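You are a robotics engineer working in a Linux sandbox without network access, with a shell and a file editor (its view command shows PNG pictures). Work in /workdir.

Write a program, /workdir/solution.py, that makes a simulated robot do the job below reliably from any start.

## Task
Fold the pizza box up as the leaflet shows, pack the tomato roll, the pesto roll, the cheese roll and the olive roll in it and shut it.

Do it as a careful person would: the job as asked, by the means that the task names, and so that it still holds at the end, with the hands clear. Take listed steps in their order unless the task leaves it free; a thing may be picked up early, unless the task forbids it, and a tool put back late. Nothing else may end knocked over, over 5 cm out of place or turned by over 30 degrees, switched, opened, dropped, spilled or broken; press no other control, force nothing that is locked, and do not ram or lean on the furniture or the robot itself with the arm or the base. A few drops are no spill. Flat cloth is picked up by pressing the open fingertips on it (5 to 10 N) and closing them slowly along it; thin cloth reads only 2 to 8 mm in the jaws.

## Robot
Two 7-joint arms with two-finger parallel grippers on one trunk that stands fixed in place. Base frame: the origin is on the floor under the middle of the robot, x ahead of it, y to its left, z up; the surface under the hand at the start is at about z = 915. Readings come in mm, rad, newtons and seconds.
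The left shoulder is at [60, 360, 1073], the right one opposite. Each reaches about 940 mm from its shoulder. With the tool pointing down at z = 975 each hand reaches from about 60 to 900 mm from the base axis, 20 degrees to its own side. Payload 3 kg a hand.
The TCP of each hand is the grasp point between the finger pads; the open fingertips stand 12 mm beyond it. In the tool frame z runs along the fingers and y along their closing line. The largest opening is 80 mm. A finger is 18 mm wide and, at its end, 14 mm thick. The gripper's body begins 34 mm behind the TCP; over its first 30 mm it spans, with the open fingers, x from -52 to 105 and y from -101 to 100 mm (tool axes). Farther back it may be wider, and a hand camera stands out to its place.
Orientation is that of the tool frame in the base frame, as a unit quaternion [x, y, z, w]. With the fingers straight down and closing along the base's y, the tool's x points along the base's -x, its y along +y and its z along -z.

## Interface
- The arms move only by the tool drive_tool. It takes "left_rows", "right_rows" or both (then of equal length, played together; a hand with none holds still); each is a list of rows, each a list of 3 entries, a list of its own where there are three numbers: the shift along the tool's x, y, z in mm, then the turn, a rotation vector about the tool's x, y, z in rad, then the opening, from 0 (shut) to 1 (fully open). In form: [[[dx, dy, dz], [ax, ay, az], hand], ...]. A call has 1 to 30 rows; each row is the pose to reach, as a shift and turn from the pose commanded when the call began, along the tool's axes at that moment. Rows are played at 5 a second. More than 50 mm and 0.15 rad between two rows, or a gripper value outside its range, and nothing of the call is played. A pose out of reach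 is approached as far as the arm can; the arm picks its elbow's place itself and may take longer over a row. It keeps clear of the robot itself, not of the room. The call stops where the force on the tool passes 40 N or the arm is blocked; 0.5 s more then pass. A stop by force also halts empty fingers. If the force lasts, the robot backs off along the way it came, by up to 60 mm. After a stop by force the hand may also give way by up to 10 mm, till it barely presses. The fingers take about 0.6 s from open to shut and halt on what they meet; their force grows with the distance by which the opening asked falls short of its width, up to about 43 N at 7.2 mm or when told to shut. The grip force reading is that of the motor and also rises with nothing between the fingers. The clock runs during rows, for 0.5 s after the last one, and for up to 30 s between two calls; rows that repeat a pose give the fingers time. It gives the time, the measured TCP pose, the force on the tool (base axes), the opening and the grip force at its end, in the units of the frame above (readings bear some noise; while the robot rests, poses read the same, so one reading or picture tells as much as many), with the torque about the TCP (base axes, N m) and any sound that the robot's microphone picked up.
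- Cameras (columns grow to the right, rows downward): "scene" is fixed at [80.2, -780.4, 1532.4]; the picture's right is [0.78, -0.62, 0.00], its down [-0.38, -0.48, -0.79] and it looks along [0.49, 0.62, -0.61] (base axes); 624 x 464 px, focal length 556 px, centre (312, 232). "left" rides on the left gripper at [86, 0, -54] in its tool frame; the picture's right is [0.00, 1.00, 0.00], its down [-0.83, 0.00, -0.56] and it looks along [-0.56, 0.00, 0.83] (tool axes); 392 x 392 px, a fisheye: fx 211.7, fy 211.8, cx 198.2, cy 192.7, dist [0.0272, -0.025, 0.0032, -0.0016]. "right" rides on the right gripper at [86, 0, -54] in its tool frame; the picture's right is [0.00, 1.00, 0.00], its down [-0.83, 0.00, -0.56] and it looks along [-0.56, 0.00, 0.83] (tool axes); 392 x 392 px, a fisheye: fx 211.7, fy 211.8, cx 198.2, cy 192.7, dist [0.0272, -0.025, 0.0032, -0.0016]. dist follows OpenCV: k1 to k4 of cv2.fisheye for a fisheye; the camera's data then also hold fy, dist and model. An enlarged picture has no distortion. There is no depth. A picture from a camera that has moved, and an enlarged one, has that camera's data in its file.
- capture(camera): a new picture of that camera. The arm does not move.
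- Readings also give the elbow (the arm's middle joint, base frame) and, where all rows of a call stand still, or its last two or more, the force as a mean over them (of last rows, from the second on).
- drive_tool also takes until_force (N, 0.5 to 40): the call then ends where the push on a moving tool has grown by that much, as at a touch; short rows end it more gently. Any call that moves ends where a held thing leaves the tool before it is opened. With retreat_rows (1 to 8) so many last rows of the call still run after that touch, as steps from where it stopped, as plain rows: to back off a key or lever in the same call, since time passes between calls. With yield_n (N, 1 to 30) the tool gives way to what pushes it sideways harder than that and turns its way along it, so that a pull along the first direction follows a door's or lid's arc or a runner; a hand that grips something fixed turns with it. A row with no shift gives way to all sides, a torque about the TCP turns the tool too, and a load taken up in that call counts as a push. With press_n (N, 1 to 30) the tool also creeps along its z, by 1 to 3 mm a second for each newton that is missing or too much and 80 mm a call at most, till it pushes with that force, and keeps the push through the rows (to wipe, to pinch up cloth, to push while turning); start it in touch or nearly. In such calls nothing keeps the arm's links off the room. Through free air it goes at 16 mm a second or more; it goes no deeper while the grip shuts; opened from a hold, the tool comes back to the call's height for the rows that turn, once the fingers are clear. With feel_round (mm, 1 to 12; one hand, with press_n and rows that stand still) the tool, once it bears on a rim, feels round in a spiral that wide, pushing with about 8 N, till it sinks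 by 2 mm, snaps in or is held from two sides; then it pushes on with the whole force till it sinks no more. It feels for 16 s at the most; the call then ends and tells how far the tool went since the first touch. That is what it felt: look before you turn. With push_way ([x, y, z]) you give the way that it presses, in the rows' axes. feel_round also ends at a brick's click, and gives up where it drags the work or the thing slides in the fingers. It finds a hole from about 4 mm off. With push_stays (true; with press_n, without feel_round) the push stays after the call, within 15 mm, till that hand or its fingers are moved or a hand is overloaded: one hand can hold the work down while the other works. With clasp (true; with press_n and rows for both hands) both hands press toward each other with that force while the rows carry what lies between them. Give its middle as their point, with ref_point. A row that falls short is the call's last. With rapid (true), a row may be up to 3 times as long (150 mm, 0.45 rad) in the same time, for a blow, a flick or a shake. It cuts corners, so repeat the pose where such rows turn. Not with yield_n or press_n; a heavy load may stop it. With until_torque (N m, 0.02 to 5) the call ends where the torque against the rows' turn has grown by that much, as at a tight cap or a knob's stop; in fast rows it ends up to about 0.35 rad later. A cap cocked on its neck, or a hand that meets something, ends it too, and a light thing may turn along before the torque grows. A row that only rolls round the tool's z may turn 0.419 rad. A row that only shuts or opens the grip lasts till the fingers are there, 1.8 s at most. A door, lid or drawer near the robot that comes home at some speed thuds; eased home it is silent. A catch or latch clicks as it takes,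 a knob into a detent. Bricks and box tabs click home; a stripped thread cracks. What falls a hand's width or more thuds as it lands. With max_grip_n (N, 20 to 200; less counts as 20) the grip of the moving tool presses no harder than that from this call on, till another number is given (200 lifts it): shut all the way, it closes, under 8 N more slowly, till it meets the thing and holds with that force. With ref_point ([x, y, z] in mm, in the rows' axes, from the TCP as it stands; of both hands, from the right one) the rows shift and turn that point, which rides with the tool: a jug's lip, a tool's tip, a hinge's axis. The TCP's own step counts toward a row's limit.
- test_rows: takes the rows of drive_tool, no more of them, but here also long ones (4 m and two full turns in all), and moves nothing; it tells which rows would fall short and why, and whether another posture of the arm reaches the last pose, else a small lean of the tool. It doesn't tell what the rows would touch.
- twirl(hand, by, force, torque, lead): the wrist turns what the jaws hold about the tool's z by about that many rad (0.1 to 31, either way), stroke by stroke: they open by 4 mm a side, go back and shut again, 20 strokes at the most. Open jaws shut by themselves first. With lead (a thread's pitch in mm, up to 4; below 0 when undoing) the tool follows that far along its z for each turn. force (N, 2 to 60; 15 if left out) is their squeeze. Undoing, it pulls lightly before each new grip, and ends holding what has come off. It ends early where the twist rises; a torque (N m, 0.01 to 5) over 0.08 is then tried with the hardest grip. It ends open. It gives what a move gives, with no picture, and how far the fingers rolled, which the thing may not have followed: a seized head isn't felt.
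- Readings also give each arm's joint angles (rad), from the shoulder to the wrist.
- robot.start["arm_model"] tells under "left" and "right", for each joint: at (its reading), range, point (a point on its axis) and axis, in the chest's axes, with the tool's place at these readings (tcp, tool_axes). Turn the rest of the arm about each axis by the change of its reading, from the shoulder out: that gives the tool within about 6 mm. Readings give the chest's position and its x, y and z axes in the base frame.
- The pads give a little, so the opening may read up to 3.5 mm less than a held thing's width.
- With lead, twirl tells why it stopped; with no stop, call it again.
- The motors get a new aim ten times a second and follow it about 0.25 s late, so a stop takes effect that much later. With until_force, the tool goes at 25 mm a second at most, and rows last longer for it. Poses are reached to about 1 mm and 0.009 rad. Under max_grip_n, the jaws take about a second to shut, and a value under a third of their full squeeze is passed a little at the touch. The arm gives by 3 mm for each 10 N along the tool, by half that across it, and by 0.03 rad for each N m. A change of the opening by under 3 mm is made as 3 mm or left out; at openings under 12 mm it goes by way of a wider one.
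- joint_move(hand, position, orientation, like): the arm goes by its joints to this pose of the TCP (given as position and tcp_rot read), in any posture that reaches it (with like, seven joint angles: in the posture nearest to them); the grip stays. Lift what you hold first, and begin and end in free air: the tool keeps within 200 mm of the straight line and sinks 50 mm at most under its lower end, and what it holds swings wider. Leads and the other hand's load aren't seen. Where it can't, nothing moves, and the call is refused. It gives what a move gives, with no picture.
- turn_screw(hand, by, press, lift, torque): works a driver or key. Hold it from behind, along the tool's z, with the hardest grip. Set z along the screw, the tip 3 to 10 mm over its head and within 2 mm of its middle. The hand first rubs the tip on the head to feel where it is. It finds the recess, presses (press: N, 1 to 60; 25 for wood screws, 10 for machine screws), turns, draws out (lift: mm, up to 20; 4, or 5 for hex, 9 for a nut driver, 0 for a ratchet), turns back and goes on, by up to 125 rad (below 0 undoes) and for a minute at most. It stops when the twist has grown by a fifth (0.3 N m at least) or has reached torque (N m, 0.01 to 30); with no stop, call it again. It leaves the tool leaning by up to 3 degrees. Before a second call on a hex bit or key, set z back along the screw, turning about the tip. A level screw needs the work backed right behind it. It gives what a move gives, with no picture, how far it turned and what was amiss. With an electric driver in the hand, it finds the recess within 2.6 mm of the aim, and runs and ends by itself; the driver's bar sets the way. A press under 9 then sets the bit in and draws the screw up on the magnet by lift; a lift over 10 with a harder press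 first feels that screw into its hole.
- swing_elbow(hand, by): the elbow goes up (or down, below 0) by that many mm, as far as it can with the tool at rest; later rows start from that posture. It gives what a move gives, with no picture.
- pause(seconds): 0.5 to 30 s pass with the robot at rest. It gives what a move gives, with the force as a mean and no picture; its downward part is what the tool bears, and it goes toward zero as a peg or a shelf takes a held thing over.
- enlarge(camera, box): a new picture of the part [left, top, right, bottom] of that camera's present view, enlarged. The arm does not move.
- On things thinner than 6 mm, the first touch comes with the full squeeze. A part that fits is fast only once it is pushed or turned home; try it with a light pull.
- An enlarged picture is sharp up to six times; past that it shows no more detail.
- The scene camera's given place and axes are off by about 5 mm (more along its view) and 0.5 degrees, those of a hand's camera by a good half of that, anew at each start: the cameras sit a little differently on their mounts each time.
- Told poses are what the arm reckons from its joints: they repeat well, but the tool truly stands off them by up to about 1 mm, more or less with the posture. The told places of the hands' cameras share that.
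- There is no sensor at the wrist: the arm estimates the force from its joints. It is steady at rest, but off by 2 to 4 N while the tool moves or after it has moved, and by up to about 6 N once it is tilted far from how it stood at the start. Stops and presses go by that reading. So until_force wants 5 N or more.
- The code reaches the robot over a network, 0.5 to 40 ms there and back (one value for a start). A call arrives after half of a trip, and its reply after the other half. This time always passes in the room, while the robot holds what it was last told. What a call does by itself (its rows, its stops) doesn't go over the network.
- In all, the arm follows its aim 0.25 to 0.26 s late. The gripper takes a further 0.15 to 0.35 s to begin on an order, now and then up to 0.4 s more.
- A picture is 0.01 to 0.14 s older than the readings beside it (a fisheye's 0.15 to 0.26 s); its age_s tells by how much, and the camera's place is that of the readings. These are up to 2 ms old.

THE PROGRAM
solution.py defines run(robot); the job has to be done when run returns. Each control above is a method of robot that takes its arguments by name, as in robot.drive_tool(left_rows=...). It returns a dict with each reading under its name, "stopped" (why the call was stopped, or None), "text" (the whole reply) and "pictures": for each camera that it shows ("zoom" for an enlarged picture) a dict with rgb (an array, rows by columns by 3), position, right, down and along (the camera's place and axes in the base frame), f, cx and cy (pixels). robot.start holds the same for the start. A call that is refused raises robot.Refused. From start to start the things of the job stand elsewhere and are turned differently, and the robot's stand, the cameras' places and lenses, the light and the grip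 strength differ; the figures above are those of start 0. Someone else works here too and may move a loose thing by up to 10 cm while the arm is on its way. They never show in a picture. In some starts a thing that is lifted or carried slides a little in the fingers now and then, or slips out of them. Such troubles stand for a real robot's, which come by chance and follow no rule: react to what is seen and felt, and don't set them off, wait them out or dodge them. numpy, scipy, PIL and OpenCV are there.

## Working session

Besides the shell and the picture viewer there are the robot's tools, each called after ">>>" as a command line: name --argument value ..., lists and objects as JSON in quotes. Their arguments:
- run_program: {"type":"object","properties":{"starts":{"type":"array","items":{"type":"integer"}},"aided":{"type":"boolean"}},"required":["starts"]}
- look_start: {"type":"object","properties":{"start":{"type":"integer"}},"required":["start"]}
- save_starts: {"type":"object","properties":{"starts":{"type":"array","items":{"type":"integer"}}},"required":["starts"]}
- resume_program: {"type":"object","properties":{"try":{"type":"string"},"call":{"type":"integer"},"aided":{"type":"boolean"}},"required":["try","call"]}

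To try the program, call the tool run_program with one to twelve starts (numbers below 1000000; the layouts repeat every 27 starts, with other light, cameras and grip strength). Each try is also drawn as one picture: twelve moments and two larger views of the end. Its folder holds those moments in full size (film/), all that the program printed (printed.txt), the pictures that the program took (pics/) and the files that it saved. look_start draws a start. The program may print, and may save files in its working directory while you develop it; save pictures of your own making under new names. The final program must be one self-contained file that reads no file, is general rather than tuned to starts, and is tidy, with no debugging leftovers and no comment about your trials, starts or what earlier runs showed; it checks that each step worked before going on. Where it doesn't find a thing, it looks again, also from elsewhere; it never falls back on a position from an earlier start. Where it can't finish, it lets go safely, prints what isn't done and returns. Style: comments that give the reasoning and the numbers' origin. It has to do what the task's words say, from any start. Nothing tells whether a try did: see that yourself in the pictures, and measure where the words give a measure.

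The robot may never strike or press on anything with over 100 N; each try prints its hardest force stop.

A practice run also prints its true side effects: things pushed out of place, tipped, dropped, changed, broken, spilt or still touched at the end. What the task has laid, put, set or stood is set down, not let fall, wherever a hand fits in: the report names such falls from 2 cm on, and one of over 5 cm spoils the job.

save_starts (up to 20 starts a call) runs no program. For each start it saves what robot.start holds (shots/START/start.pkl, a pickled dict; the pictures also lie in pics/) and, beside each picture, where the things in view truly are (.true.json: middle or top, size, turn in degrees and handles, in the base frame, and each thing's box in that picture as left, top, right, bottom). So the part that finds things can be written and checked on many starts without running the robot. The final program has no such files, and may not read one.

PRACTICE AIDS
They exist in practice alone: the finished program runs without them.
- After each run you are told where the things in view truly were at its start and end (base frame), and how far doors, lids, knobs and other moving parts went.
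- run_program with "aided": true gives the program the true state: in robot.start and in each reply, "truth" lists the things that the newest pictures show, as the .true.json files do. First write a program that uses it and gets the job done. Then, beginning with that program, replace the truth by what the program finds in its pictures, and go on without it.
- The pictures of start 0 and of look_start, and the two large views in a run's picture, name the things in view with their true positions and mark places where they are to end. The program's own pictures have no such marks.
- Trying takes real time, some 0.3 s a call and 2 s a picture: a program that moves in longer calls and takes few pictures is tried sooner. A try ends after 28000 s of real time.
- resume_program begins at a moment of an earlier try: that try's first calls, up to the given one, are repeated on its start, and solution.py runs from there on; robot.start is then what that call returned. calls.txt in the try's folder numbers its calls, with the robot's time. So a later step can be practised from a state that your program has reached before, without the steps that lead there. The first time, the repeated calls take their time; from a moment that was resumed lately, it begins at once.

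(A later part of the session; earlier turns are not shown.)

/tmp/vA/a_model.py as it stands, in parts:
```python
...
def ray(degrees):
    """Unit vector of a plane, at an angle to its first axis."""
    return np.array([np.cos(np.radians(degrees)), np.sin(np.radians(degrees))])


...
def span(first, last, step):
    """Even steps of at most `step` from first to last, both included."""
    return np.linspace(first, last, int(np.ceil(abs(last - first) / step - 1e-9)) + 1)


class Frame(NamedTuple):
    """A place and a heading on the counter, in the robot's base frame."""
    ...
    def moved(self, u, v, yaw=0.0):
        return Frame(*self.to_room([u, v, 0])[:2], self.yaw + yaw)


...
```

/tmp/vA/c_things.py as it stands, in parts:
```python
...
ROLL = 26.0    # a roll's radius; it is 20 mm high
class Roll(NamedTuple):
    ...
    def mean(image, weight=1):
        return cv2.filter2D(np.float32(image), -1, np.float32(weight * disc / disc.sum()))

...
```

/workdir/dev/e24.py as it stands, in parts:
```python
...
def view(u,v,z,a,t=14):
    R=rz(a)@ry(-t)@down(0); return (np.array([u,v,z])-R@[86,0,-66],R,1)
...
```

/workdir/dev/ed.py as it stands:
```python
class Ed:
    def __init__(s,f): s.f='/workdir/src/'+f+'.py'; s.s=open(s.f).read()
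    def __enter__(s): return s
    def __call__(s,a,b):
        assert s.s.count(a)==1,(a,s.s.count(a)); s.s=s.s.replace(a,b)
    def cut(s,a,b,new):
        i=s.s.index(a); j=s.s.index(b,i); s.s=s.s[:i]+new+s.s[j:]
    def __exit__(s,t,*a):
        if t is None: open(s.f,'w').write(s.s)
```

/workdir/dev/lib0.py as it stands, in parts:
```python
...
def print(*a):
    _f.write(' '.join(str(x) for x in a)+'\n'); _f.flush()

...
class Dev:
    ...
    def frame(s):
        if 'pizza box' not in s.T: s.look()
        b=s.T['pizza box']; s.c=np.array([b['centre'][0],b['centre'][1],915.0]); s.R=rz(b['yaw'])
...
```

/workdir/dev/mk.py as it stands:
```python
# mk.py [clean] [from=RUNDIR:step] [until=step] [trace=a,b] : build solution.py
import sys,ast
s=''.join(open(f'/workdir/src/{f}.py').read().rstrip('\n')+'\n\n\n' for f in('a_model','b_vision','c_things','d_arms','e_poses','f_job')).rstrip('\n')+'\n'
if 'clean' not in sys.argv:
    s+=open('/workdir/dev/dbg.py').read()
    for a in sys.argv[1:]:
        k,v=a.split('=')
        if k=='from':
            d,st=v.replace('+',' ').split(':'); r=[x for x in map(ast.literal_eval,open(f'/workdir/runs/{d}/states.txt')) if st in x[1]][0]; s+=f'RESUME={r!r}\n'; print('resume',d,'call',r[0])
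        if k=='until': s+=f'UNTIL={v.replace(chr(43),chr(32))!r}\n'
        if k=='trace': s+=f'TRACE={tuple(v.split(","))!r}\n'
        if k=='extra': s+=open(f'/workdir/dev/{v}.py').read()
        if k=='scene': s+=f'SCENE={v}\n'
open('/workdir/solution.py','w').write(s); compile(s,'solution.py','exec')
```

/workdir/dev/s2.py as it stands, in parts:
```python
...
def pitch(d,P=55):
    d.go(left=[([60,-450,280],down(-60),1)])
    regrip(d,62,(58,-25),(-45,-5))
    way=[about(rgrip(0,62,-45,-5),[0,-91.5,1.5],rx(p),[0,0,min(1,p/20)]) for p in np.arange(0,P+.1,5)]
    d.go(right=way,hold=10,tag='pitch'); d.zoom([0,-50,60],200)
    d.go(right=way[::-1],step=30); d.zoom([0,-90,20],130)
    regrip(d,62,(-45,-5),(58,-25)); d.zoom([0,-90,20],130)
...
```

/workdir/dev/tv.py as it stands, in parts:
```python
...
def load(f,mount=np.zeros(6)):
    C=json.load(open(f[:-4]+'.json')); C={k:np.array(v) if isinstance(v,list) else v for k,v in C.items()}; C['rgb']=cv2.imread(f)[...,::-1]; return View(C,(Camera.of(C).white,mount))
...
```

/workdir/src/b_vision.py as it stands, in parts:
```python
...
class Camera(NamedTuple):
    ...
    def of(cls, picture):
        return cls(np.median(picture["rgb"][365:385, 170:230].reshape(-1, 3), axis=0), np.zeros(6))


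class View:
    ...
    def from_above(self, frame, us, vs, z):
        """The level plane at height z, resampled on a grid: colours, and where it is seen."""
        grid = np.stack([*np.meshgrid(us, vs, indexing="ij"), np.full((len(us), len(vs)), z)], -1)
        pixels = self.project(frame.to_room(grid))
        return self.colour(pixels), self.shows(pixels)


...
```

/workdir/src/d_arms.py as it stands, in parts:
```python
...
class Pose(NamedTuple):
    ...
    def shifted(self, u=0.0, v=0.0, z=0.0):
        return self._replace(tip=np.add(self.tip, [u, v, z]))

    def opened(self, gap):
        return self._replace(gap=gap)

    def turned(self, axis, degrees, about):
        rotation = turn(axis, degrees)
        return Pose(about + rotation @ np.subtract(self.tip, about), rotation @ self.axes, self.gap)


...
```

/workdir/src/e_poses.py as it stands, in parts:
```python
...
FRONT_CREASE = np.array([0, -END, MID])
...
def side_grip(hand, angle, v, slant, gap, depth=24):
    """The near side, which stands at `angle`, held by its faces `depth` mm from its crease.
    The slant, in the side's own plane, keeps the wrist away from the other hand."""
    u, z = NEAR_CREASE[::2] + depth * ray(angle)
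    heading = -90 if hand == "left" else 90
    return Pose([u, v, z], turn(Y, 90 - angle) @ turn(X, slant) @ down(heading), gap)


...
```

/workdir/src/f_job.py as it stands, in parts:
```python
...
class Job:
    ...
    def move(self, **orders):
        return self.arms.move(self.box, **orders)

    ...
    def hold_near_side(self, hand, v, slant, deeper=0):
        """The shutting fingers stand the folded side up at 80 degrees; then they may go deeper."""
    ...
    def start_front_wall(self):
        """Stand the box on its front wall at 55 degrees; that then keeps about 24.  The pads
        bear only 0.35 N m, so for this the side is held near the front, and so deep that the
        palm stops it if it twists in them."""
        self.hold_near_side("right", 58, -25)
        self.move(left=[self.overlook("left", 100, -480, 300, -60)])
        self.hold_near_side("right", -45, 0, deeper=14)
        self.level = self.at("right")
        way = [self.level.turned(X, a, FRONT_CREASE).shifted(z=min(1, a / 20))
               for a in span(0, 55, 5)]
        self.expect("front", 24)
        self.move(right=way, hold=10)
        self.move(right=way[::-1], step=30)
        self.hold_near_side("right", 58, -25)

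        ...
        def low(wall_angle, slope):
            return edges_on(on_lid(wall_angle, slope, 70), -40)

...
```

```bash
cd /workdir && grep -E "fit|start_front|hold_near|grasp|>|!!|click" runs/091_start20/log.txt | cut -c1-200
```

```text
    m129 start_front_wall:1282 t241 L [  57.3 -406.1  234. ] e [ 0.3 -0.5  0. ] F [-0.6  1.4 -0.6] w 80.0 g 0.0  
      > Fbe=65 Ffe=74 Fside=74 Nbe=68 Nfe=67 Nside=78
    m133 hold_near_side:1135 t245 R [100.8 -44.3  84.2] e [-0.3  0.7 -0. ] F [ 1.1  2.  -0.1] w 66.0 g 0.0  
    m134 hold_near_side:1136 t247 R [ 90.3 -44.7  20.4] e [-0.4  0.3  0.3] F [-0.1  0.7  1. ] w 66.0 g 0.1  
    m135 hold_near_side:1137 t249 R [ 90.2 -44.7  20.3] e [-0.5  0.3  0.2] F [-0.   0.8  1. ] w 14.3 g 0.1  
    m136 hold_near_side:1140 t250 R [ 87.7 -44.2   7.8] e [-0.5  0.8  1.4] F [0.4 1.4 3.5] w 14.6 g 0.5  
    m137 grasp:1065 t252 R [ 87.8 -45.   10.1] e [-0.5 -0.   3.7] F [-0.2  0.9  7.8] w 2.8 g 23.3  
    m138 hold_near_side:1142 t252 R [ 87.8 -44.8  13.8] e [-0.4  0.2 -0.6] F [0.5 1.1 0.7] w 2.8 g 22.8  
    m139 start_front_wall:1288 t257 R [ 88.1 -75.   48.9] e [-0.2  0.4  0.9] F [-0.1  4.1  7. ] w 2.8 g 23.0  
      > back=-3 front=29 inner=4 Fbe=65 Ffe=74 Fside=74 Nbe=68 Nfe=69 Nside=80 top=6
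    m141 start_front_wall:1289 t260 R [ 88.  -43.8  15.8] e [-0.3  1.2  1.4] F [1.3 0.2 1.2] w 2.8 g 23.0  
      > back=2 front=12 inner=1 Fbe=65 Ffe=74 Fside=74 Nbe=68 Nfe=67 Nside=80 top=1
    m145 hold_near_side:1135 t265 R [99.8 83.8 79.5] e [-0.3  0.5  0.8] F [ 0.  -0.4 -1. ] w 65.7 g 0.0  
    m146 hold_near_side:1136 t266 R [91.1 58.4 20.5] e [0.4 0.4 0.4] F [ 1.7  1.  -0.1] w 65.7 g 0.0  
    m147 hold_near_side:1137 t270 R [90.8 58.1 20. ] e [ 0.1  0.1 -0.1] F [1.7 1.1 0.4] w 13.6 g 0.2  
    m148 grasp:1065 t272 R [90.  58.4 22.8] e [-0.6  0.4  2.7] F [-1.   0.7  5.7] w 2.8 g 23.1  
    m149 hold_near_side:1142 t272 R [90.6 58.7 28.2] e [-0.1  0.7  0.1] F [-0.2 -0.1 -0.4] w 2.8 g 23.3  
  #151 fit ok [ 673.8 -272.1  176.8] share 0.62 doubt 0.6 front:14/11.4 true-est u -1.4 v 2.8 yaw 0.2 tilt 2 | front=11 inner=1 Fbe=65 Nbe=68 Nfe=67 Nside=78 top=1
!! start the front wall: the look shows it undone
    m152 start_front_wall:1282 t278 L [  57.2 -406.1  234. ] e [ 0.2 -0.6  0. ] F [ 0.5  1.3 -1.3] w 80.0 g 0.1  
      > front=11 Fbe=65 Ffe=74 Fside=74 Nbe=68 Nfe=67 Nside=78
    m156 hold_near_side:1135 t282 R [100.9 -44.7  84.7] e [-0.2  0.3  0.5] F [1.4 1.  0. ] w 65.7 g 0.1  
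    m157 hold_near_side:1136 t284 R [ 90.3 -45.1  20.5] e [-0.3 -0.1  0.4] F [0.3 0.9 2.9] w 65.7 g 0.0  
    m158 hold_near_side:1137 t286 R [ 90.5 -44.9  20.1] e [-0.2  0.1 -0.1] F [ 0.7 -0.5  1.5] w 13.9 g 0.5  
    m159 hold_near_side:1140 t287 R [ 87.8 -44.2   7.9] e [-0.4  0.8  1.5] F [-0.9  1.7  5.2] w 14.3 g 1.0  
    m160 grasp:1065 t290 R [ 87.1 -45.1   9.5] e [-1.1 -0.1  3.1] F [-1.5  0.5  6.4] w 2.8 g 22.8  
    m161 hold_near_side:1142 t290 R [ 88.7 -44.9  13.7] e [ 0.5  0.1 -0.7] F [0.  1.2 0.4] w 2.8 g 23.1  
    m162 start_front_wall:1288 t295 R [ 87.7 -75.3  48.7] e [-0.5  0.1  0.7] F [0.4 4.  7.1] w 2.8 g 23.0  
      > back=-3 front=46 inner=3 Fbe=65 Ffe=74 Fside=74 Nbe=68 Nfe=77 Nside=79 top=4
    m164 start_front_wall:1289 t298 R [ 88.4 -44.4  14.5] e [0.2 0.6 0.1] F [ 0.1 -0.7  1. ] w 2.8 g 22.9  
      > back=1 front=22 inner=1 Fbe=65 Ffe=74 Fside=74 Nbe=68 Nfe=67 Nside=79 top=1
    m168 hold_near_side:1135 t303 R [100.4  82.5  78.6] e [ 0.3 -0.9 -0.1] F [0.6 0.4 0.1] w 66.3 g 0.0  
    m169 hold_near_side:1136 t305 R [91.1 58.8 20.9] e [0.5 0.8 0.8] F [ 1.5 -0.1  0.6] w 66.3 g 0.1  
    m170 hold_near_side:1137 t309 R [91.2 58.8 20.8] e [0.6 0.8 0.7] F [ 1.7 -0.1  0.6] w 14.3 g 0.6  
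    m171 grasp:1065 t310 R [90.2 59.1 23.8] e [-0.5  1.1  3.7] F [-0.8  0.7  5. ] w 2.8 g 23.0  
    m172 hold_near_side:1142 t311 R [90.7 59.1 28.1] e [ 0.   1.1 -0. ] F [ 3.   0.5 -0.8] w 2.8 g 23.6  
  #174 fit ok [ 672.1 -272.8  176.7] share 0.59 doubt 0.8 front:23/21.0 true-est u -1.0 v 2.2 yaw 0.3 tilt 2 | front=21 inner=1 Fbe=65 Nbe=67 Nfe=67 Nside=78 top=1
  #177 fit ok [ 669.2 -240.6  179.6] share 0.71 doubt 0.5 true-est u 0.1 v 2.4 yaw -0.6 tilt 2 | front=21 inner=1 Fbe=65 Ffe=74 Nbe=67 Nfe=67 Nside=78 top=1
    M195 seat_tabs:1345 t346 L [ 30.2 -87.9   9.1] e [0.2 2.6 0.6] F [ 4.8  1.5 24.4] w 9.3 g 22.9  ['heard: click, click']
  #201 fit ok [ 670.1 -242.7  180.3] share 0.71 doubt 0.5 front:89/89.4 true-est u 1.1 v 0.3 yaw -1.3 tilt 1 | back=-1 front=89 inner=90 Fbe=65 Ffe=90 Fside=89 Nbe=67 Nside=89 top=89
```

```bash
cd /workdir && python3 - <<'E'
exec(open('/workdir/dev/ed.py').read())
with Ed('f_job') as e:
    e('''self.hold_near_side("right", -45, 0, deeper=14)''','''self.hold_near_side("right", -45, 9, deeper=14)''')
    e('''side_grip("right", 80, -45, 0, 0)''','''side_grip("right", 80, -45, 9, 0)''')
E
python3 dev/mk.py from=089_start20:start+the+front until=roll+the+front trace=start_front_wall; (G=40 timeout 560 python3 dev/dry2.py 20 8 15 19 > /tmp/d1.txt 2>&1 &) ; G=40 timeout 560 python3 dev/dry2.py 6 3 11 0 > /tmp/d2.txt 2>&1; sleep 15; cat /tmp/d1.txt /tmp/d2.txt | grep -E "^start|start the front|^   t" | cut -c1-200
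```

```text
resume 089_start20 call 127
start 20 (752.0, -278.0, 180.0) 585
   t 608 farside:76,-251 fronear:50,-251 backear:90,-251 wallover:80,-243 backear:90,-136 backwall:60,-136 nearwing:90,-136 boxdown:60,-121
start 8 (728.0, -338.0, -165.0) 585
   t 607 fronear:50,-334 backear:70,-312 wallover:70,-256 backear:90,-243 backwall:60,-243 nearwing:90,-243 boxdown:60,-235
start 15 (666.0, -5.0, -174.0) 535
   t 598 farside:49,-13 backear:90,-13 backear:90,72 backwall:60,72 nearwing:90,72
start 19 (682.0, -88.0, -178.0) 485
   t 593 fronear:50,-87 backear:90,-87 backear:90,5
start 6 (534.0, -223.0, 176.0) 285
   t 607 farside:76,-205 fronear:50,-205 backear:240,-205 wallover:210,-205 backear:150,-90 backwall:110,-90 nearwing:250,-90 theflap:90,-90
start 3 (621.0, -218.0, -170.0) 385
   t 600 fronear:50,-216 backear:140,-216 wallover:110,-215 backear:90,-139 nearwing:150,-139 theflap:90,-139
start 11 (604.0, -180.0, -166.0) 385
   t 604 farside:76,-136 fronear:50,-136 backear:120,-136 wallover:100,-128 backear:90,-21 nearwing:130,-21 theflap:90,-21
start 0 (628.0, -220.0, 174.0) 435
   t 596 fronear:50,-218 backear:90,-218 backear:90,-156 nearwing:100,-156 theflap:90,-156
```

>>> resume_program --try "089_start20" --call 127 --aided true

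```text
start 20: the program ran to its end; ended at 283 s after 27 calls; force stops 0; side effects: pizza box right side is still touched; picture: runs/092_start20/film.png
truly, at the start (base frame, mm): pizza box middle [752.0, -278.0, 916.0], turned 180.0 degrees; tomato roll middle [758.0, 86.0, 929.0], turned -89.0 degrees; pizza box inside top [752.0, -280.0, 918.0], turned 180.0 degrees; pesto roll middle [756.0, 170.0, 929.0], turned -19.0 degrees; cheese roll middle [674.0, 84.0, 929.0], turned 51.0 degrees; olive roll middle [672.0, 168.0, 929.0], turned 121.0 degrees; small baking tin middle [715.0, 127.0, 920.0], turned -89.0 degrees; kitchen scale tare button middle [876.0, 227.0, 934.0], slid to -0.0 (shut 0.0, open 2.0); toaster browning dial middle [877.0, 60.0, 953.0], turned to 100.0 degrees (shut 0.0, open 250.0); toaster lever middle [986.0, 90.0, 1041.0], slid to -0.0 (shut 0.0, open 76.0); pizza box right side middle [641.0, -278.0, 916.0], turned to 0.0 degrees (shut 90.0, open 0.0); pizza box right front ear middle [642.0, -160.0, 916.0], turned to -0.0 degrees (shut 90.0, open 0.0); pizza box inner wall middle [752.0, -108.0, 916.0], turned to 0.0 degrees (shut 90.0, open 0.0); kitchen scale middle [960.0, 285.0, 924.0], turned -88.0 degrees; toaster middle [1017.0, 90.0, 1010.0], turned -90.0 degrees; pizza box wall top middle [752.0, -135.0, 916.0], turned to -0.0 degrees (shut 90.0, open 0.0)
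truly, at the end (base frame, mm): pizza box middle [675.0, -273.0, 919.0], turned 177.0 degrees; tomato roll middle [758.0, 86.0, 929.0], turned -89.0 degrees; pizza box inside top [675.0, -275.0, 921.0], turned 177.0 degrees; pesto roll middle [756.0, 170.0, 929.0], turned -19.0 degrees; cheese roll middle [674.0, 84.0, 929.0], turned 51.0 degrees; olive roll middle [672.0, 168.0, 929.0], turned 121.0 degrees; pizza box right back ear middle [605.0, -369.0, 950.0], turned to 67.5 degrees (shut 90.0, open 0.0); pizza box right side middle [585.0, -269.0, 945.0], turned to 77.9 degrees (shut 90.0, open 0.0); pizza box back wall middle [670.0, -389.0, 919.0], turned to 0.0 degrees (shut 90.0, open 0.0); pizza box inner wall middle [684.0, -108.0, 946.0], turned to 1.3 degrees (shut 90.0, open 0.0); pizza box right front ear middle [616.0, -171.0, 950.0], turned to 66.8 degrees (shut 90.0, open 0.0); pizza box wall top middle [682.0, -133.0, 936.0], turned to 1.2 degrees (shut 90.0, open 0.0); pizza box left back ear middle [741.0, -376.0, 947.0], turned to 65.2 degrees (shut 90.0, open 0.0); pizza box right lid wing middle [564.0, -498.0, 922.0], turned to 0.0 degrees (shut 90.0, open 0.0); pizza box front wall middle [681.0, -159.0, 927.0], turned to 19.4 degrees (shut 90.0, open 0.0); pizza box lid middle [665.0, -499.0, 919.0], turned to -0.0 degrees (shut 90.0, open 0.0)
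truly, parts that move: kitchen scale tare button slides from 0 (shut) to 2 (open) mm: -0 at the start, -0 to -0 on the way, -0 at the end; toaster browning dial turns from 0 (shut) to 250 (open) degrees: 100 at the start, 100 to 100 on the way, 100 at the end; toaster lever slides from 0 (shut) to 76 (open) mm: -0 at the start, -0 to -0 on the way, -0 at the end; pizza box right side turns from 90 (shut) to 0 (open) degrees: 0 at the start, 0 to 79.6 on the way, 77.9 at the end; pizza box right front ear turns from 90 (shut) to 0 (open) degrees: -0 at the start, -0 to 75.4 on the way, 66.8 at the end; pizza box inner wall turns from 90 (shut) to 0 (open) degrees: 0 at the start, 0 to 3.1 on the way, 1.3 at the end; pizza box wall top turns from 90 (shut) to 0 (open) degrees: -0 at the start, -0 to 4.8 on the way, 1.2 at the end; pizza box right back ear turns from 90 (shut) to 0 (open) degrees: 67.7 at the start, 67.5 to 67.7 on the way, 67.5 at the end
```

```bash
cd /workdir && grep -E "fit|start_front|hold_near|grasp|>|!!|click" runs/092_start20/log.txt | cut -c1-200
```

```text
    m129 start_front_wall:1282 t241 L [  56.9 -406.   234.1] e [-0.1 -0.5  0.1] F [-0.4  1.3 -0.9] w 80.0 g 0.0  
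      > Fbe=65 Ffe=74 Fside=74 Nbe=68 Nfe=67 Nside=78
    m133 hold_near_side:1135 t245 R [100.7 -53.3  83.9] e [-0.3  1.1  0.4] F [1.2 1.9 0.6] w 66.0 g 0.0  
    m134 hold_near_side:1136 t247 R [ 90.8 -44.8  20.2] e [0.2 0.2 0.1] F [-0.4  0.9  0.8] w 66.0 g 0.1  
    m135 hold_near_side:1137 t249 R [ 90.8 -44.8  20.2] e [0.2 0.2 0.1] F [-0.6  0.9  0.7] w 14.3 g 0.1  
    m136 hold_near_side:1140 t251 R [ 87.9 -43.    8.4] e [-0.4 -0.2  1.9] F [-1.   0.8  5.9] w 13.6 g 1.5  
    m137 grasp:1065 t257 R [ 87.3 -42.8   9.3] e [-1.   0.   2.8] F [-0.   0.5  7.1] w 6.2 g 6.6  
    m138 grasp:1069 t258 R [ 87.2 -42.9   9.4] e [-1.  -0.1  2.9] F [1.4 1.4 0. ] w 16.7 g 0.1  
    m139 grasp:1065 t260 R [ 86.8 -42.8  10.2] e [-1.5 -0.   3.7] F [0.8 2.4 3.6] w 2.8 g 22.7  
    m140 hold_near_side:1142 t261 R [ 88.8 -42.2  14.7] e [0.5 0.6 0.2] F [0.1 1.2 1.6] w 2.8 g 22.4  
    m141 start_front_wall:1288 t266 R [ 88.4 -73.8  50.6] e [0.2 0.4 0.7] F [-0.4  3.3  7.2] w 2.8 g 23.1  
      > back=-3 front=44 inner=3 Fbe=65 Ffe=74 Fside=74 Nbe=68 Nfe=75 Nside=79 top=5
    m143 start_front_wall:1289 t269 R [ 88.2 -42.2  15.7] e [-0.1  0.6  1.1] F [1.2 0.8 2.7] w 2.8 g 23.0  
      > back=2 front=20 inner=1 Fbe=65 Ffe=74 Fside=74 Nbe=68 Nfe=67 Nside=80 top=1
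    m147 hold_near_side:1135 t273 R [100.5  83.4  79.4] e [0.3 0.  0.7] F [-0.9  0.1 -1.1] w 65.7 g 0.1  
    m148 hold_near_side:1136 t274 R [91.2 57.9 20.6] e [ 0.6 -0.1  0.4] F [ 0.4 -0.4 -0.4] w 65.7 g 0.0  
    m149 hold_near_side:1137 t277 R [91.  58.4 20.2] e [0.4 0.4 0.1] F [ 0.5  0.8 -0.1] w 13.9 g 0.2  
    m150 grasp:1065 t279 R [90.1 58.5 23.2] e [-0.6  0.5  3.1] F [0.2 0.  3.2] w 2.8 g 22.8  
    m151 hold_near_side:1142 t279 R [91.  58.5 28. ] e [ 0.3  0.5 -0.1] F [-1.  -0.7 -0.2] w 2.8 g 23.4  
  #153 fit ok [ 673.4 -270.8  176.9] share 0.57 doubt 0.7 front:22/19.4 true-est u -1.8 v 3.1 yaw 0.1 tilt 2 | front=19 inner=1 Fbe=65 Nbe=68 Nfe=67 Nside=78 top=1
```

```bash
cd /workdir && python3 - <<'E'
exec(open('/workdir/dev/ed.py').read())
with Ed('f_job') as e:
    e('''self.hold_near_side("right", -45, 9, deeper=14)''','''self.hold_near_side("right", -45, 9, deeper=12)''')
    e('''        way = [self.level.turned(X, a, FRONT_CREASE).shifted(z=min(1, a / 20))
               for a in span(0, 55, 5)]
''','''        way = [self.level.turned(X, a, FRONT_CREASE) for a in span(0, 57, 5)]
''')
    e('''at 55 degrees; that then keeps about 24.''','''at 57 degrees; that then keeps about 24.''')
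E
python3 dev/mk.py from=089_start20:start+the+front until=roll+the+front trace=start_front_wall
```

```text
resume 089_start20 call 127
```

>>> resume_program --try "089_start20" --call 127 --aided true

```text
start 20: the program ran to its end; ended at 285 s after 27 calls; force stops 0; side effects: pizza box right side is still touched; picture: runs/093_start20/film.png
truly, at the start (base frame, mm): pizza box middle [752.0, -278.0, 916.0], turned 180.0 degrees; tomato roll middle [758.0, 86.0, 929.0], turned -89.0 degrees; pizza box inside top [752.0, -280.0, 918.0], turned 180.0 degrees; pesto roll middle [756.0, 170.0, 929.0], turned -19.0 degrees; cheese roll middle [674.0, 84.0, 929.0], turned 51.0 degrees; olive roll middle [672.0, 168.0, 929.0], turned 121.0 degrees; small baking tin middle [715.0, 127.0, 920.0], turned -89.0 degrees; kitchen scale tare button middle [876.0, 227.0, 934.0], slid to -0.0 (shut 0.0, open 2.0); toaster browning dial middle [877.0, 60.0, 953.0], turned to 100.0 degrees (shut 0.0, open 250.0); toaster lever middle [986.0, 90.0, 1041.0], slid to -0.0 (shut 0.0, open 76.0); pizza box right side middle [641.0, -278.0, 916.0], turned to 0.0 degrees (shut 90.0, open 0.0); pizza box right front ear middle [642.0, -160.0, 916.0], turned to -0.0 degrees (shut 90.0, open 0.0); pizza box inner wall middle [752.0, -108.0, 916.0], turned to 0.0 degrees (shut 90.0, open 0.0); kitchen scale middle [960.0, 285.0, 924.0], turned -88.0 degrees; toaster middle [1017.0, 90.0, 1010.0], turned -90.0 degrees; pizza box wall top middle [752.0, -135.0, 916.0], turned to -0.0 degrees (shut 90.0, open 0.0)
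truly, at the end (base frame, mm): pizza box middle [675.0, -273.0, 919.0], turned 177.0 degrees; tomato roll middle [758.0, 86.0, 929.0], turned -89.0 degrees; pizza box inside top [675.0, -275.0, 920.0], turned 177.0 degrees; pesto roll middle [756.0, 170.0, 929.0], turned -19.0 degrees; cheese roll middle [674.0, 84.0, 929.0], turned 51.0 degrees; olive roll middle [672.0, 168.0, 929.0], turned 121.0 degrees; pizza box right back ear middle [605.0, -369.0, 950.0], turned to 67.5 degrees (shut 90.0, open 0.0); pizza box right side middle [584.0, -269.0, 945.0], turned to 77.9 degrees (shut 90.0, open 0.0); pizza box back wall middle [670.0, -389.0, 919.0], turned to -0.0 degrees (shut 90.0, open 0.0); pizza box inner wall middle [683.0, -109.0, 948.0], turned to 1.2 degrees (shut 90.0, open 0.0); pizza box right front ear middle [615.0, -171.0, 950.0], turned to 66.8 degrees (shut 90.0, open 0.0); pizza box wall top middle [682.0, -134.0, 938.0], turned to 1.2 degrees (shut 90.0, open 0.0); pizza box left back ear middle [741.0, -376.0, 947.0], turned to 65.2 degrees (shut 90.0, open 0.0); pizza box right lid wing middle [564.0, -498.0, 922.0], turned to 0.0 degrees (shut 90.0, open 0.0); pizza box front wall middle [681.0, -159.0, 928.0], turned to 21.2 degrees (shut 90.0, open 0.0); pizza box lid middle [665.0, -499.0, 919.0], turned to -0.0 degrees (shut 90.0, open 0.0)
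truly, parts that move: kitchen scale tare button slides from 0 (shut) to 2 (open) mm: -0 at the start, -0 to -0 on the way, -0 at the end; toaster browning dial turns from 0 (shut) to 250 (open) degrees: 100 at the start, 100 to 100 on the way, 100 at the end; toaster lever slides from 0 (shut) to 76 (open) mm: -0 at the start, -0 to -0 on the way, -0 at the end; pizza box right side turns from 90 (shut) to 0 (open) degrees: 0 at the start, 0 to 79.4 on the way, 77.9 at the end; pizza box right front ear turns from 90 (shut) to 0 (open) degrees: -0 at the start, -0 to 77 on the way, 66.8 at the end; pizza box inner wall turns from 90 (shut) to 0 (open) degrees: 0 at the start, 0 to 2.4 on the way, 1.2 at the end; pizza box wall top turns from 90 (shut) to 0 (open) degrees: -0 at the start, -0 to 4.1 on the way, 1.2 at the end; pizza box right back ear turns from 90 (shut) to 0 (open) degrees: 67.7 at the start, 67.5 to 67.7 on the way, 67.5 at the end
```

```bash
cd /workdir && grep -E "fit|start_front|hold_near|grasp|>|!!|click" runs/093_start20/log.txt | cut -c1-200; python3 - <<'E'
import cv2,numpy as np,glob
fs=[]
for s,k in((15,0),(20,0),(8,0)):
    L=sorted(glob.glob(f'runs/089_start{s}/pics/*_scene.png'))[1]; n=int(L.split('/')[-1][:3])
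    al=[f for f in sorted(glob.glob(f'runs/089_start{s}/pics/*t.png')) if int(f.split('/')[-1][:3])>n][:4]
    print(s,[f.split('/')[-1] for f in al]); fs.append(np.hstack([cv2.imread(f) for f in al]))
cv2.imwrite('pics/s.png',np.vstack(fs))
E
```

```text
    m129 start_front_wall:1282 t241 L [  56.9 -405.8  233.3] e [-0.1 -0.2 -0.7] F [-0.6  1.3 -1.7] w 80.0 g 0.0  
      > Fbe=65 Ffe=74 Fside=74 Nbe=68 Nfe=67 Nside=78
    m133 hold_near_side:1135 t245 R [101.1 -54.4  83.7] e [ 0.2 -0.1  0.2] F [0.5 2.  1.8] w 66.0 g 0.0  
    m134 hold_near_side:1136 t247 R [ 90.2 -44.8  20.1] e [-0.5  0.2 -0. ] F [0.9 1.  1.7] w 66.0 g 0.1  
    m135 hold_near_side:1137 t250 R [ 91.1 -44.4  20.1] e [ 0.4  0.6 -0. ] F [-0.1  1.7  0.9] w 14.3 g 0.0  
    m136 hold_near_side:1140 t252 R [ 88.7 -42.9   9.2] e [0.  0.3 0.8] F [1.4 0.4 4.1] w 14.3 g 1.0  
    m137 grasp:1065 t258 R [ 88. -43.  10.] e [-0.6  0.1  1.6] F [-0.7  1.4  5.1] w 6.8 g 5.5  
    m138 grasp:1069 t260 R [ 88.1 -43.   10.1] e [-0.6  0.1  1.7] F [0.5 0.6 0. ] w 16.4 g 0.2  
    m139 grasp:1065 t261 R [ 87.7 -43.2  11.5] e [-0.9 -0.1  3. ] F [-0.   0.9  2.5] w 2.8 g 22.8  
    m140 hold_near_side:1142 t262 R [ 89.2 -42.6  16.5] e [0.6 0.6 0.1] F [ 0.8  1.7 -0.1] w 2.8 g 23.1  
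    m141 start_front_wall:1287 t267 R [ 88.5 -77.1  50.3] e [-0.1  0.6  0.1] F [0.6 4.5 5.4] w 2.8 g 22.7  
      > back=-3 front=47 inner=2 Fbe=65 Ffe=74 Fside=74 Nbe=68 Nfe=77 Nside=79 top=4
    m143 start_front_wall:1288 t270 R [ 88.8 -42.4  17.3] e [0.1 0.7 0.9] F [1.9 0.4 1.6] w 2.8 g 22.9  
      > back=2 front=22 inner=1 Fbe=65 Ffe=74 Fside=74 Nbe=68 Nfe=67 Nside=79 top=1
    m147 hold_near_side:1135 t275 R [100.2  83.4  79.1] e [0.1 0.1 0.4] F [ 0.6  0.6 -0.6] w 66.0 g 0.0  
    m148 hold_near_side:1136 t276 R [90.9 58.5 20.1] e [ 0.3  0.5 -0.1] F [1.  1.8 0.2] w 66.0 g 0.1  
    m149 hold_near_side:1137 t279 R [90.8 58.5 19.9] e [ 0.2  0.5 -0.3] F [ 1.   1.9 -0.2] w 14.3 g 0.3  
    m150 grasp:1065 t280 R [89.8 58.5 22.8] e [-0.8  0.5  2.7] F [-0.3 -0.7  5.1] w 2.8 g 23.1  
    m151 hold_near_side:1142 t281 R [91.  58.3 28. ] e [ 0.3  0.3 -0.1] F [ 0.1 -0.8 -0.4] w 2.8 g 23.0  
  #153 fit ok [ 674.7 -270.8  177.1] share 0.57 doubt 0.8 front:24/21.2 true-est u -0.4 v 2.2 yaw -0.1 tilt 2 | front=21 inner=1 Fbe=65 Nbe=68 Nfe=67 Nside=78 top=1
15 ['351_left.png', '372_right.png', '375_left.png', '379_left.png']
20 ['389_left.png', '410_right.png', '413_left.png', '416_left.png']
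8 ['394_left.png', '415_right.png', '418_left.png', '421_left.png']
```

View /workdir/pics/s.png

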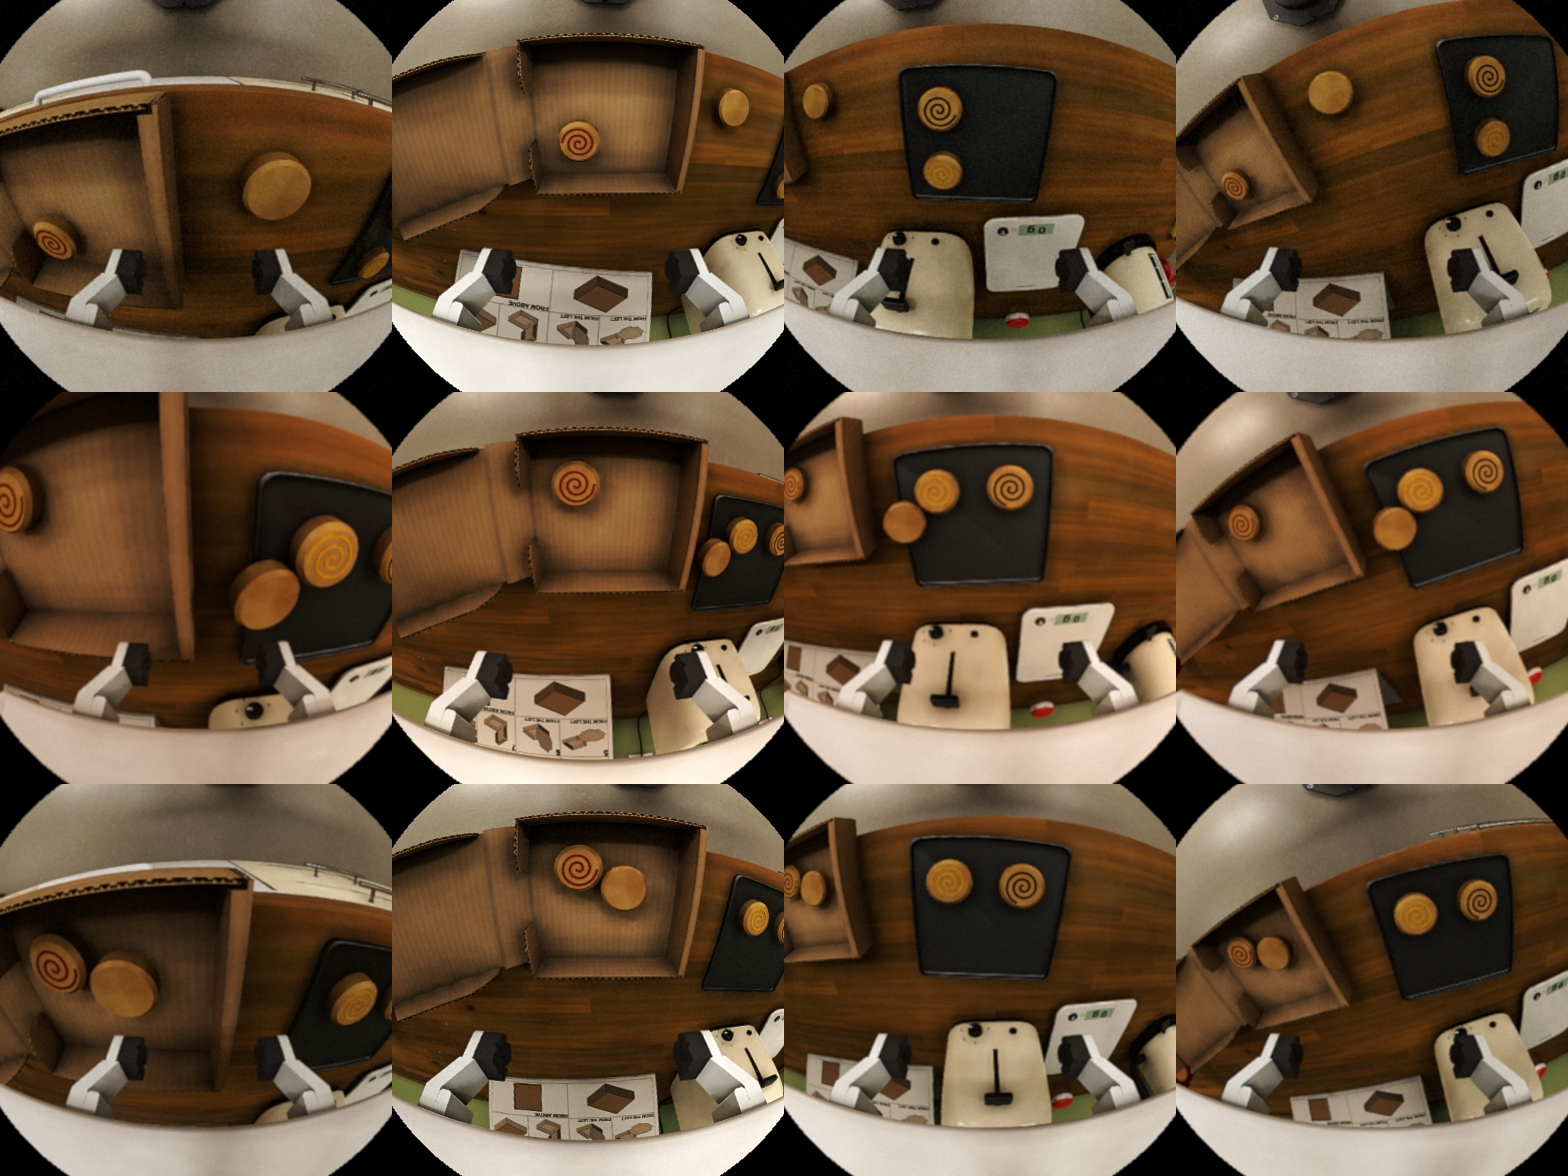

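```bash
cd /workdir && python3 - <<'E'
exec(open('/workdir/dev/ed.py').read())
with Ed('f_job') as e:
    e('''self.move(**{hand: [low.opened(14)]}, step=5)''','''self.move(**{hand: [low.opened(22)]}, step=5)''')
E
cat dev/tv.py; cat runs/089_start15/pics/372_right.json | head -c 700; echo; grep -n "SLIP" -A14 runs/089_start15/log.txt | cut -c1-170 | tail -8
```

```text
import sys,glob,json,time,pickle
exec(open('src/a_model.py').read()+open('src/b_vision.py').read()+open('src/c_things.py').read())
np.set_printoptions(precision=2,suppress=True,linewidth=200)
def load(f,mount=np.zeros(6)):
    C=json.load(open(f[:-4]+'.json')); C={k:np.array(v) if isinstance(v,list) else v for k,v in C.items()}; C['rgb']=cv2.imread(f)[...,::-1]; return View(C,(Camera.of(C).white,mount))
def draw(v,fit,k=2):
    im=cv2.resize(v.rgb[...,::-1].astype('u1'),None,fx=k,fy=k,interpolation=cv2.INTER_CUBIC); v=View(v.lens,(v.white,fit.mount)); c=Contour(v,fit.frame,fit.angles,3); P,_,N=rim_points(fit.angles)
    for p in v.project(fit.frame.to_room(P)): cv2.circle(im,tuple(((p+.5)*k-.5).round().astype(int).tolist()),0,(255,200,0),-1)
    for p,ok in zip(c.edge,c.clear): cv2.circle(im,tuple(((p+.5)*k-.5).round().astype(int).tolist()),1,(0,255,0) if ok else (0,0,255),-1)
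    return im[:260*k]
def truth(n):
    return [t for c in('scene','left','right') for t in json.load(open(f'shots/{n}/pics/000_{c}.true.json'))['things'] if t['name']=='pizza box'][0]
def pk(run,n):
    d=pickle.load(open(f'runs/{run}/v{n}.pkl','rb')); return View(d['lens'],(d['white'],d['mount'])),Frame(*d['frame']),d['angles'],d
{"position": [565.3, -74.2, 1175.1], "right": [0.016, 0.9999, -0.0001], "down": [0.8252, -0.0131, 0.5647], "along": [0.5646, -0.0092, -0.8253], "f": 211.7, "cx": 198.2, "cy": 192.7, "fy": 211.8, "dist": [0.0272, -0.025, 0.0032, -0.0016], "model": "fisheye", "age_s": 0.24}
335-    m322 withdraw:1693 t580 L [  19.6 -111.2  118.1] e [ 0.2 -0.1  0.1] F [-0.5  1.   1. ] w 73.1 g 0.0  
336-    m323 withdraw:1693 t581 L [  19.7 -111.3  215.7] e [ 0.2 -0.2  0.7] F [-1.  -0.1  1.8] w 73.1 g 0.0  
337-    m324 rest:920 t583 L [  70.3 -500.5  264.7] e [ 0.3 -0.5  0.7] F [0.6 1.4 0.7] w 79.9 g 0.2  
338-    m325 rest:920 t584 L [  70.2 -500.   264.5] e [0.2 0.  0.5] F [0.2 0.7 0.7] w 79.9 g 0.1  
339-    m326 look:927 t587 R [-26.3  20.1 193.7] e [-0.3  0.1 -0.3] F [-1.6 -1.4 -1.7] w 79.6 g 0.0  
340-  #327 fit ok [624.2 -55.5 179.5] share 0.73 doubt 0.4 true-est u 2.2 v -1.5 yaw 0.5 tilt 0 | back=35 front=89 inner=92 Fbe=87 Fwing=91 Fside=89 Nbe=89 Nside=89 top=8
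341-  packed [[-33.0, 33.0]] astray []
342-    m328 rest:920 t590 R [ 69.6 399.8 264.2] e [-0.4 -0.2  0.2] F [-2.3 -1.  -1.4] w 79.6 g 0.1  
```

```bash
cd /workdir && cat > dev/plain.py <<'E'
exec(open('dev/tv.py').read())
def plain(view, frame, around, reach):
    grid = np.arange(-reach - 17, reach + 18.0)
    rgb, seen = view.from_above(frame.moved(*around), grid, grid, 22)
    yellow = cv2.GaussianBlur(np.log(np.maximum(rgb @ np.float32([1, 1, -1]), 0) + 20), (0, 0), 1.5)
    drops = [np.roll(yellow, np.round(21 * ray(a)).astype(int), (0, 1)) - np.roll(yellow, np.round(30 * ray(a)).astype(int), (0, 1)) for a in range(0, 360, 15)]
    rim = np.percentile(drops, Q, axis=0)
    x, y = np.mgrid[-17:18, -17:18]; disc = np.float32(np.hypot(x, y) < 17); disc /= disc.sum()
    hue = view.hue(cv2.filter2D(rgb, -1, disc)); ok = cv2.filter2D(np.float32(seen), -1, disc) > .99
    return grid, rim * ok, hue, rgb
Q=15
if __name__=='__main__':
    for s,fs,P in ((15,['372_right','375_left','379_left'],(600,112)),(20,['410_right','413_left','416_left'],(707,41)),(8,['415_right','418_left','421_left'],(634,-207))):
        w=Camera.of({'rgb':cv2.imread(f'runs/089_start{s}/pics/000_left.png')[...,::-1]}).white; wr=Camera.of({'rgb':cv2.imread(f'runs/089_start{s}/pics/000_right.png')[...,::-1]}).white
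        for f in fs:
            v=load(f'runs/089_start{s}/pics/{f}.png'); v.white=w if 'left' in f else wr
            g,r,h,rgb=plain(v,Frame(*P,180),(0,0),200); o=[]
            for k in range(6):
                i,j=np.unravel_index(r.argmax(),r.shape); o.append(f'({g[i]:.0f},{g[j]:.0f}) {r[i,j]:.2f} {h[i,j]}'); r[np.hypot(*np.meshgrid(g-g[i],g-g[j],indexing='ij'))<44]=0
            print(s,f,*o,sep=' | ')
E
python3 dev/plain.py
```

```text
15 | 372_right | (0,5) 0.44 [-0.36 -0.84] | (-55,199) 0.20 [-0.61 -0.79] | (-61,24) 0.07 [-0.55 -1.08] | (86,197) 0.05 [-0.12 -0.2 ] | (-197,-168) 0.05 [-0.47 -1.13] | (-1,152) 0.04 [-0.28 -0.49]
15 | 375_left | (-37,-185) 1.46 [-0.33 -0.74] | (-117,-181) 1.40 [-0.36 -1.16] | (0,-9) 0.55 [-0.37 -0.85] | (-179,-195) 0.10 [-0.47 -1.11] | (-62,-11) 0.07 [-0.54 -1.14] | (38,-176) 0.03 [-0.5  -0.88]
15 | 379_left | (-37,-179) 1.26 [-0.38 -0.77] | (-118,-176) 1.10 [-0.43 -1.19] | (-3,-2) 0.61 [-0.34 -0.85] | (-55,197) 0.34 [-0.54 -0.83] | (-62,7) 0.07 [-0.54 -1.1 ] | (-194,-182) 0.06 [-0.48 -1.25]
20 | 410_right | (36,-52) 0.86 [-0.36 -1.14] | (-5,-11) 0.69 [-0.4  -0.81] | (92,182) 0.50 [-0.54 -0.77] | (172,192) 0.08 [-0.12 -0.17] | (92,115) 0.04 [-0.31 -0.47] | (28,195) 0.03 [-0.32 -0.49]
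20 | 413_left | (33,-49) 1.42 [-0.36 -1.12] | (34,-130) 1.34 [-0.36 -0.78] | (-2,-4) 1.01 [-0.41 -0.8 ] | (-197,-108) 0.12 [-0.07 -0.18] | (-89,-210) 0.06 [-0.52 -1.01] | (-9,-200) 0.05 [-0.51 -0.99]
20 | 416_left | (32,-45) 1.43 [-0.34 -1.13] | (34,-127) 1.24 [-0.36 -0.78] | (-2,-3) 1.00 [-0.38 -0.82] | (89,174) 0.41 [-0.47 -0.78] | (-192,-53) 0.11 [-0.07 -0.17] | (-86,-197) 0.08 [-0.51 -1.03]
8 | 415_right | (28,50) 0.62 [-0.58 -0.71] | (5,-2) 0.51 [-0.4  -0.79] | (-20,-193) 0.41 [-0.37 -1.03] | (-54,-109) 0.12 [-0.45 -0.93] | (-52,-22) 0.09 [-0.34 -0.47] | (-33,50) 0.05 [-0.32 -0.48]
8 | 418_left | (-27,-197) 1.47 [-0.39 -1.14] | (-7,-9) 0.45 [-0.4  -0.82] | (-63,-131) 0.10 [-0.46 -1.06] | (2,-136) 0.08 [-0.44 -0.93] | (28,-51) 0.06 [-0.35 -0.51] | (-53,28) 0.06 [-0.31 -0.49]
8 | 421_left | (-26,-191) 0.53 [-0.37 -1.12] | (-5,-5) 0.45 [-0.43 -0.82] | (20,46) 0.29 [-0.52 -0.79] | (-64,-128) 0.11 [-0.49 -1.1 ] | (17,-57) 0.09 [-0.36 -0.5 ] | (-18,126) 0.06 [-0.33 -0.49]
```

```bash
cd /workdir && cp src/c_things.py /tmp/c_old.py && python3 - <<'E'
exec(open('/workdir/dev/ed.py').read())
with Ed('c_things') as e:
    e('''    """The rolls within `reach` of a spot (u, v), the plainest first.  Dough has nearly the colour
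    of the wood, so a roll is told by its filling: a spiral of 7.7 mm pitch.  Its correlation with
    the picture's fine pattern is about 0.6 on a roll and at most 0.3 anywhere else."""
''','''    """The rolls within `reach` of a spot (u, v), the clearest first.  Dough has nearly the colour
    of the wood, so a roll is told by its filling: a spiral of 7.7 mm pitch.  Its correlation with
    the picture's fine pattern is about 0.6 on a roll and at most 0.3 anywhere else.  A roll that
    has fallen on its face shows less exactly, as a disc a quarter brighter than all around it."""
''')
    e('''    match = np.hypot(mean(pattern, np.cos(phase)), mean(pattern, np.sin(phase)))
    hue, rolls = view.hue(mean(rgb)), []
''','''    def off_centre(image, radius):
        return np.array([np.roll(image, np.int32(radius * ray(a)), (0, 1)) for a in range(0, 360, 15)])

    spiral = np.hypot(mean(pattern, np.cos(phase)), mean(pattern, np.sin(phase)))
    spiral /= np.sqrt(np.abs(mean(pattern ** 2)) + 1e-5)
    smooth = cv2.GaussianBlur(yellow, (0, 0), 1.5)
    step = np.percentile(off_centre(smooth, ROLL - 4) - off_centre(smooth, ROLL + 4), 15, axis=0)
    match = np.maximum(spiral, (step > 0.25) * (0.36 + step / 100))
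    hue, rolls = view.hue(mean(rgb)), []
''')
    e('''    match *= (odd < 0.25) * (mean(seen) > 0.99) / np.sqrt(np.abs(mean(pattern ** 2)) + 1e-5)
''','''    match *= (odd < 0.25) * (mean(seen) > 0.99)
''')
E
cat > dev/plain2.py <<'E'
exec(open('dev/tv.py').read())
new=find_rolls; exec(open('/tmp/c_old.py').read()); old=find_rolls
crops=[]; n=0
for d in sorted(sum([glob.glob(g) for g in sys.argv[2:]],[])):
    W={h:Camera.of({'rgb':cv2.imread(f'{d}/pics/000_{h}.png')[...,::-1]}).white for h in('left','right')}
    fs=sorted(glob.glob(d+'/pics/*t.png')); 
    for f in fs[-24:]:
        v=load(f); v.white=W['left' if 'left' in f else 'right']; p=v.lens['position']; a=v.lens['along']; c=p+a*(938-p[2])/a[2]*.4
        if p[2]>1300: continue
        fr=Frame(c[0],c[1],180); A=old(v,fr,(0,0),200); B=new(v,fr,(0,0),200); n+=1
        lost=[r for r in A if not any(np.linalg.norm(r.spot-o.spot)<1.5 for o in B)]
        if lost: print('LOST',f,[r.spot for r in lost],[r.spot for r in B])
        for r in B:
            if not any(np.linalg.norm(r.spot-o.spot)<1.5 for o in A):
                g=np.arange(-45,45.); im=v.from_above(fr.moved(*r.spot),g,g,23.5)[0][...,::-1].astype('u1').copy(); cv2.circle(im,(45,45),26,(0,255,0),1); cv2.putText(im,d[-2:]+':'+f.split('/')[-1][:3],(1,10),0,.35,(255,255,0),1); crops.append(im)
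print(n,'pics',len(crops),'extra')
while len(crops)%16: crops.append(0*crops[0])
cv2.imwrite(sys.argv[1],np.vstack([np.hstack(crops[i:i+16]) for i in range(0,len(crops),16)]))
E
(timeout 550 python3 dev/plain2.py pics/a.png 'runs/087_*' 'runs/089_*' > /tmp/d1.txt 2>&1 &); timeout 550 python3 dev/plain2.py pics/b.png 'runs/086_*' 'runs/082_*'; sleep 20; cat /tmp/d1.txt; python3 -c "
import cv2,numpy as np
cv2.imwrite('/workdir/pics/s.png',np.vstack([cv2.imread('/workdir/pics/a.png'),cv2.imread('/workdir/pics/b.png')]))"
```

```text
384 pics 12 extra
384 pics 45 extra
```

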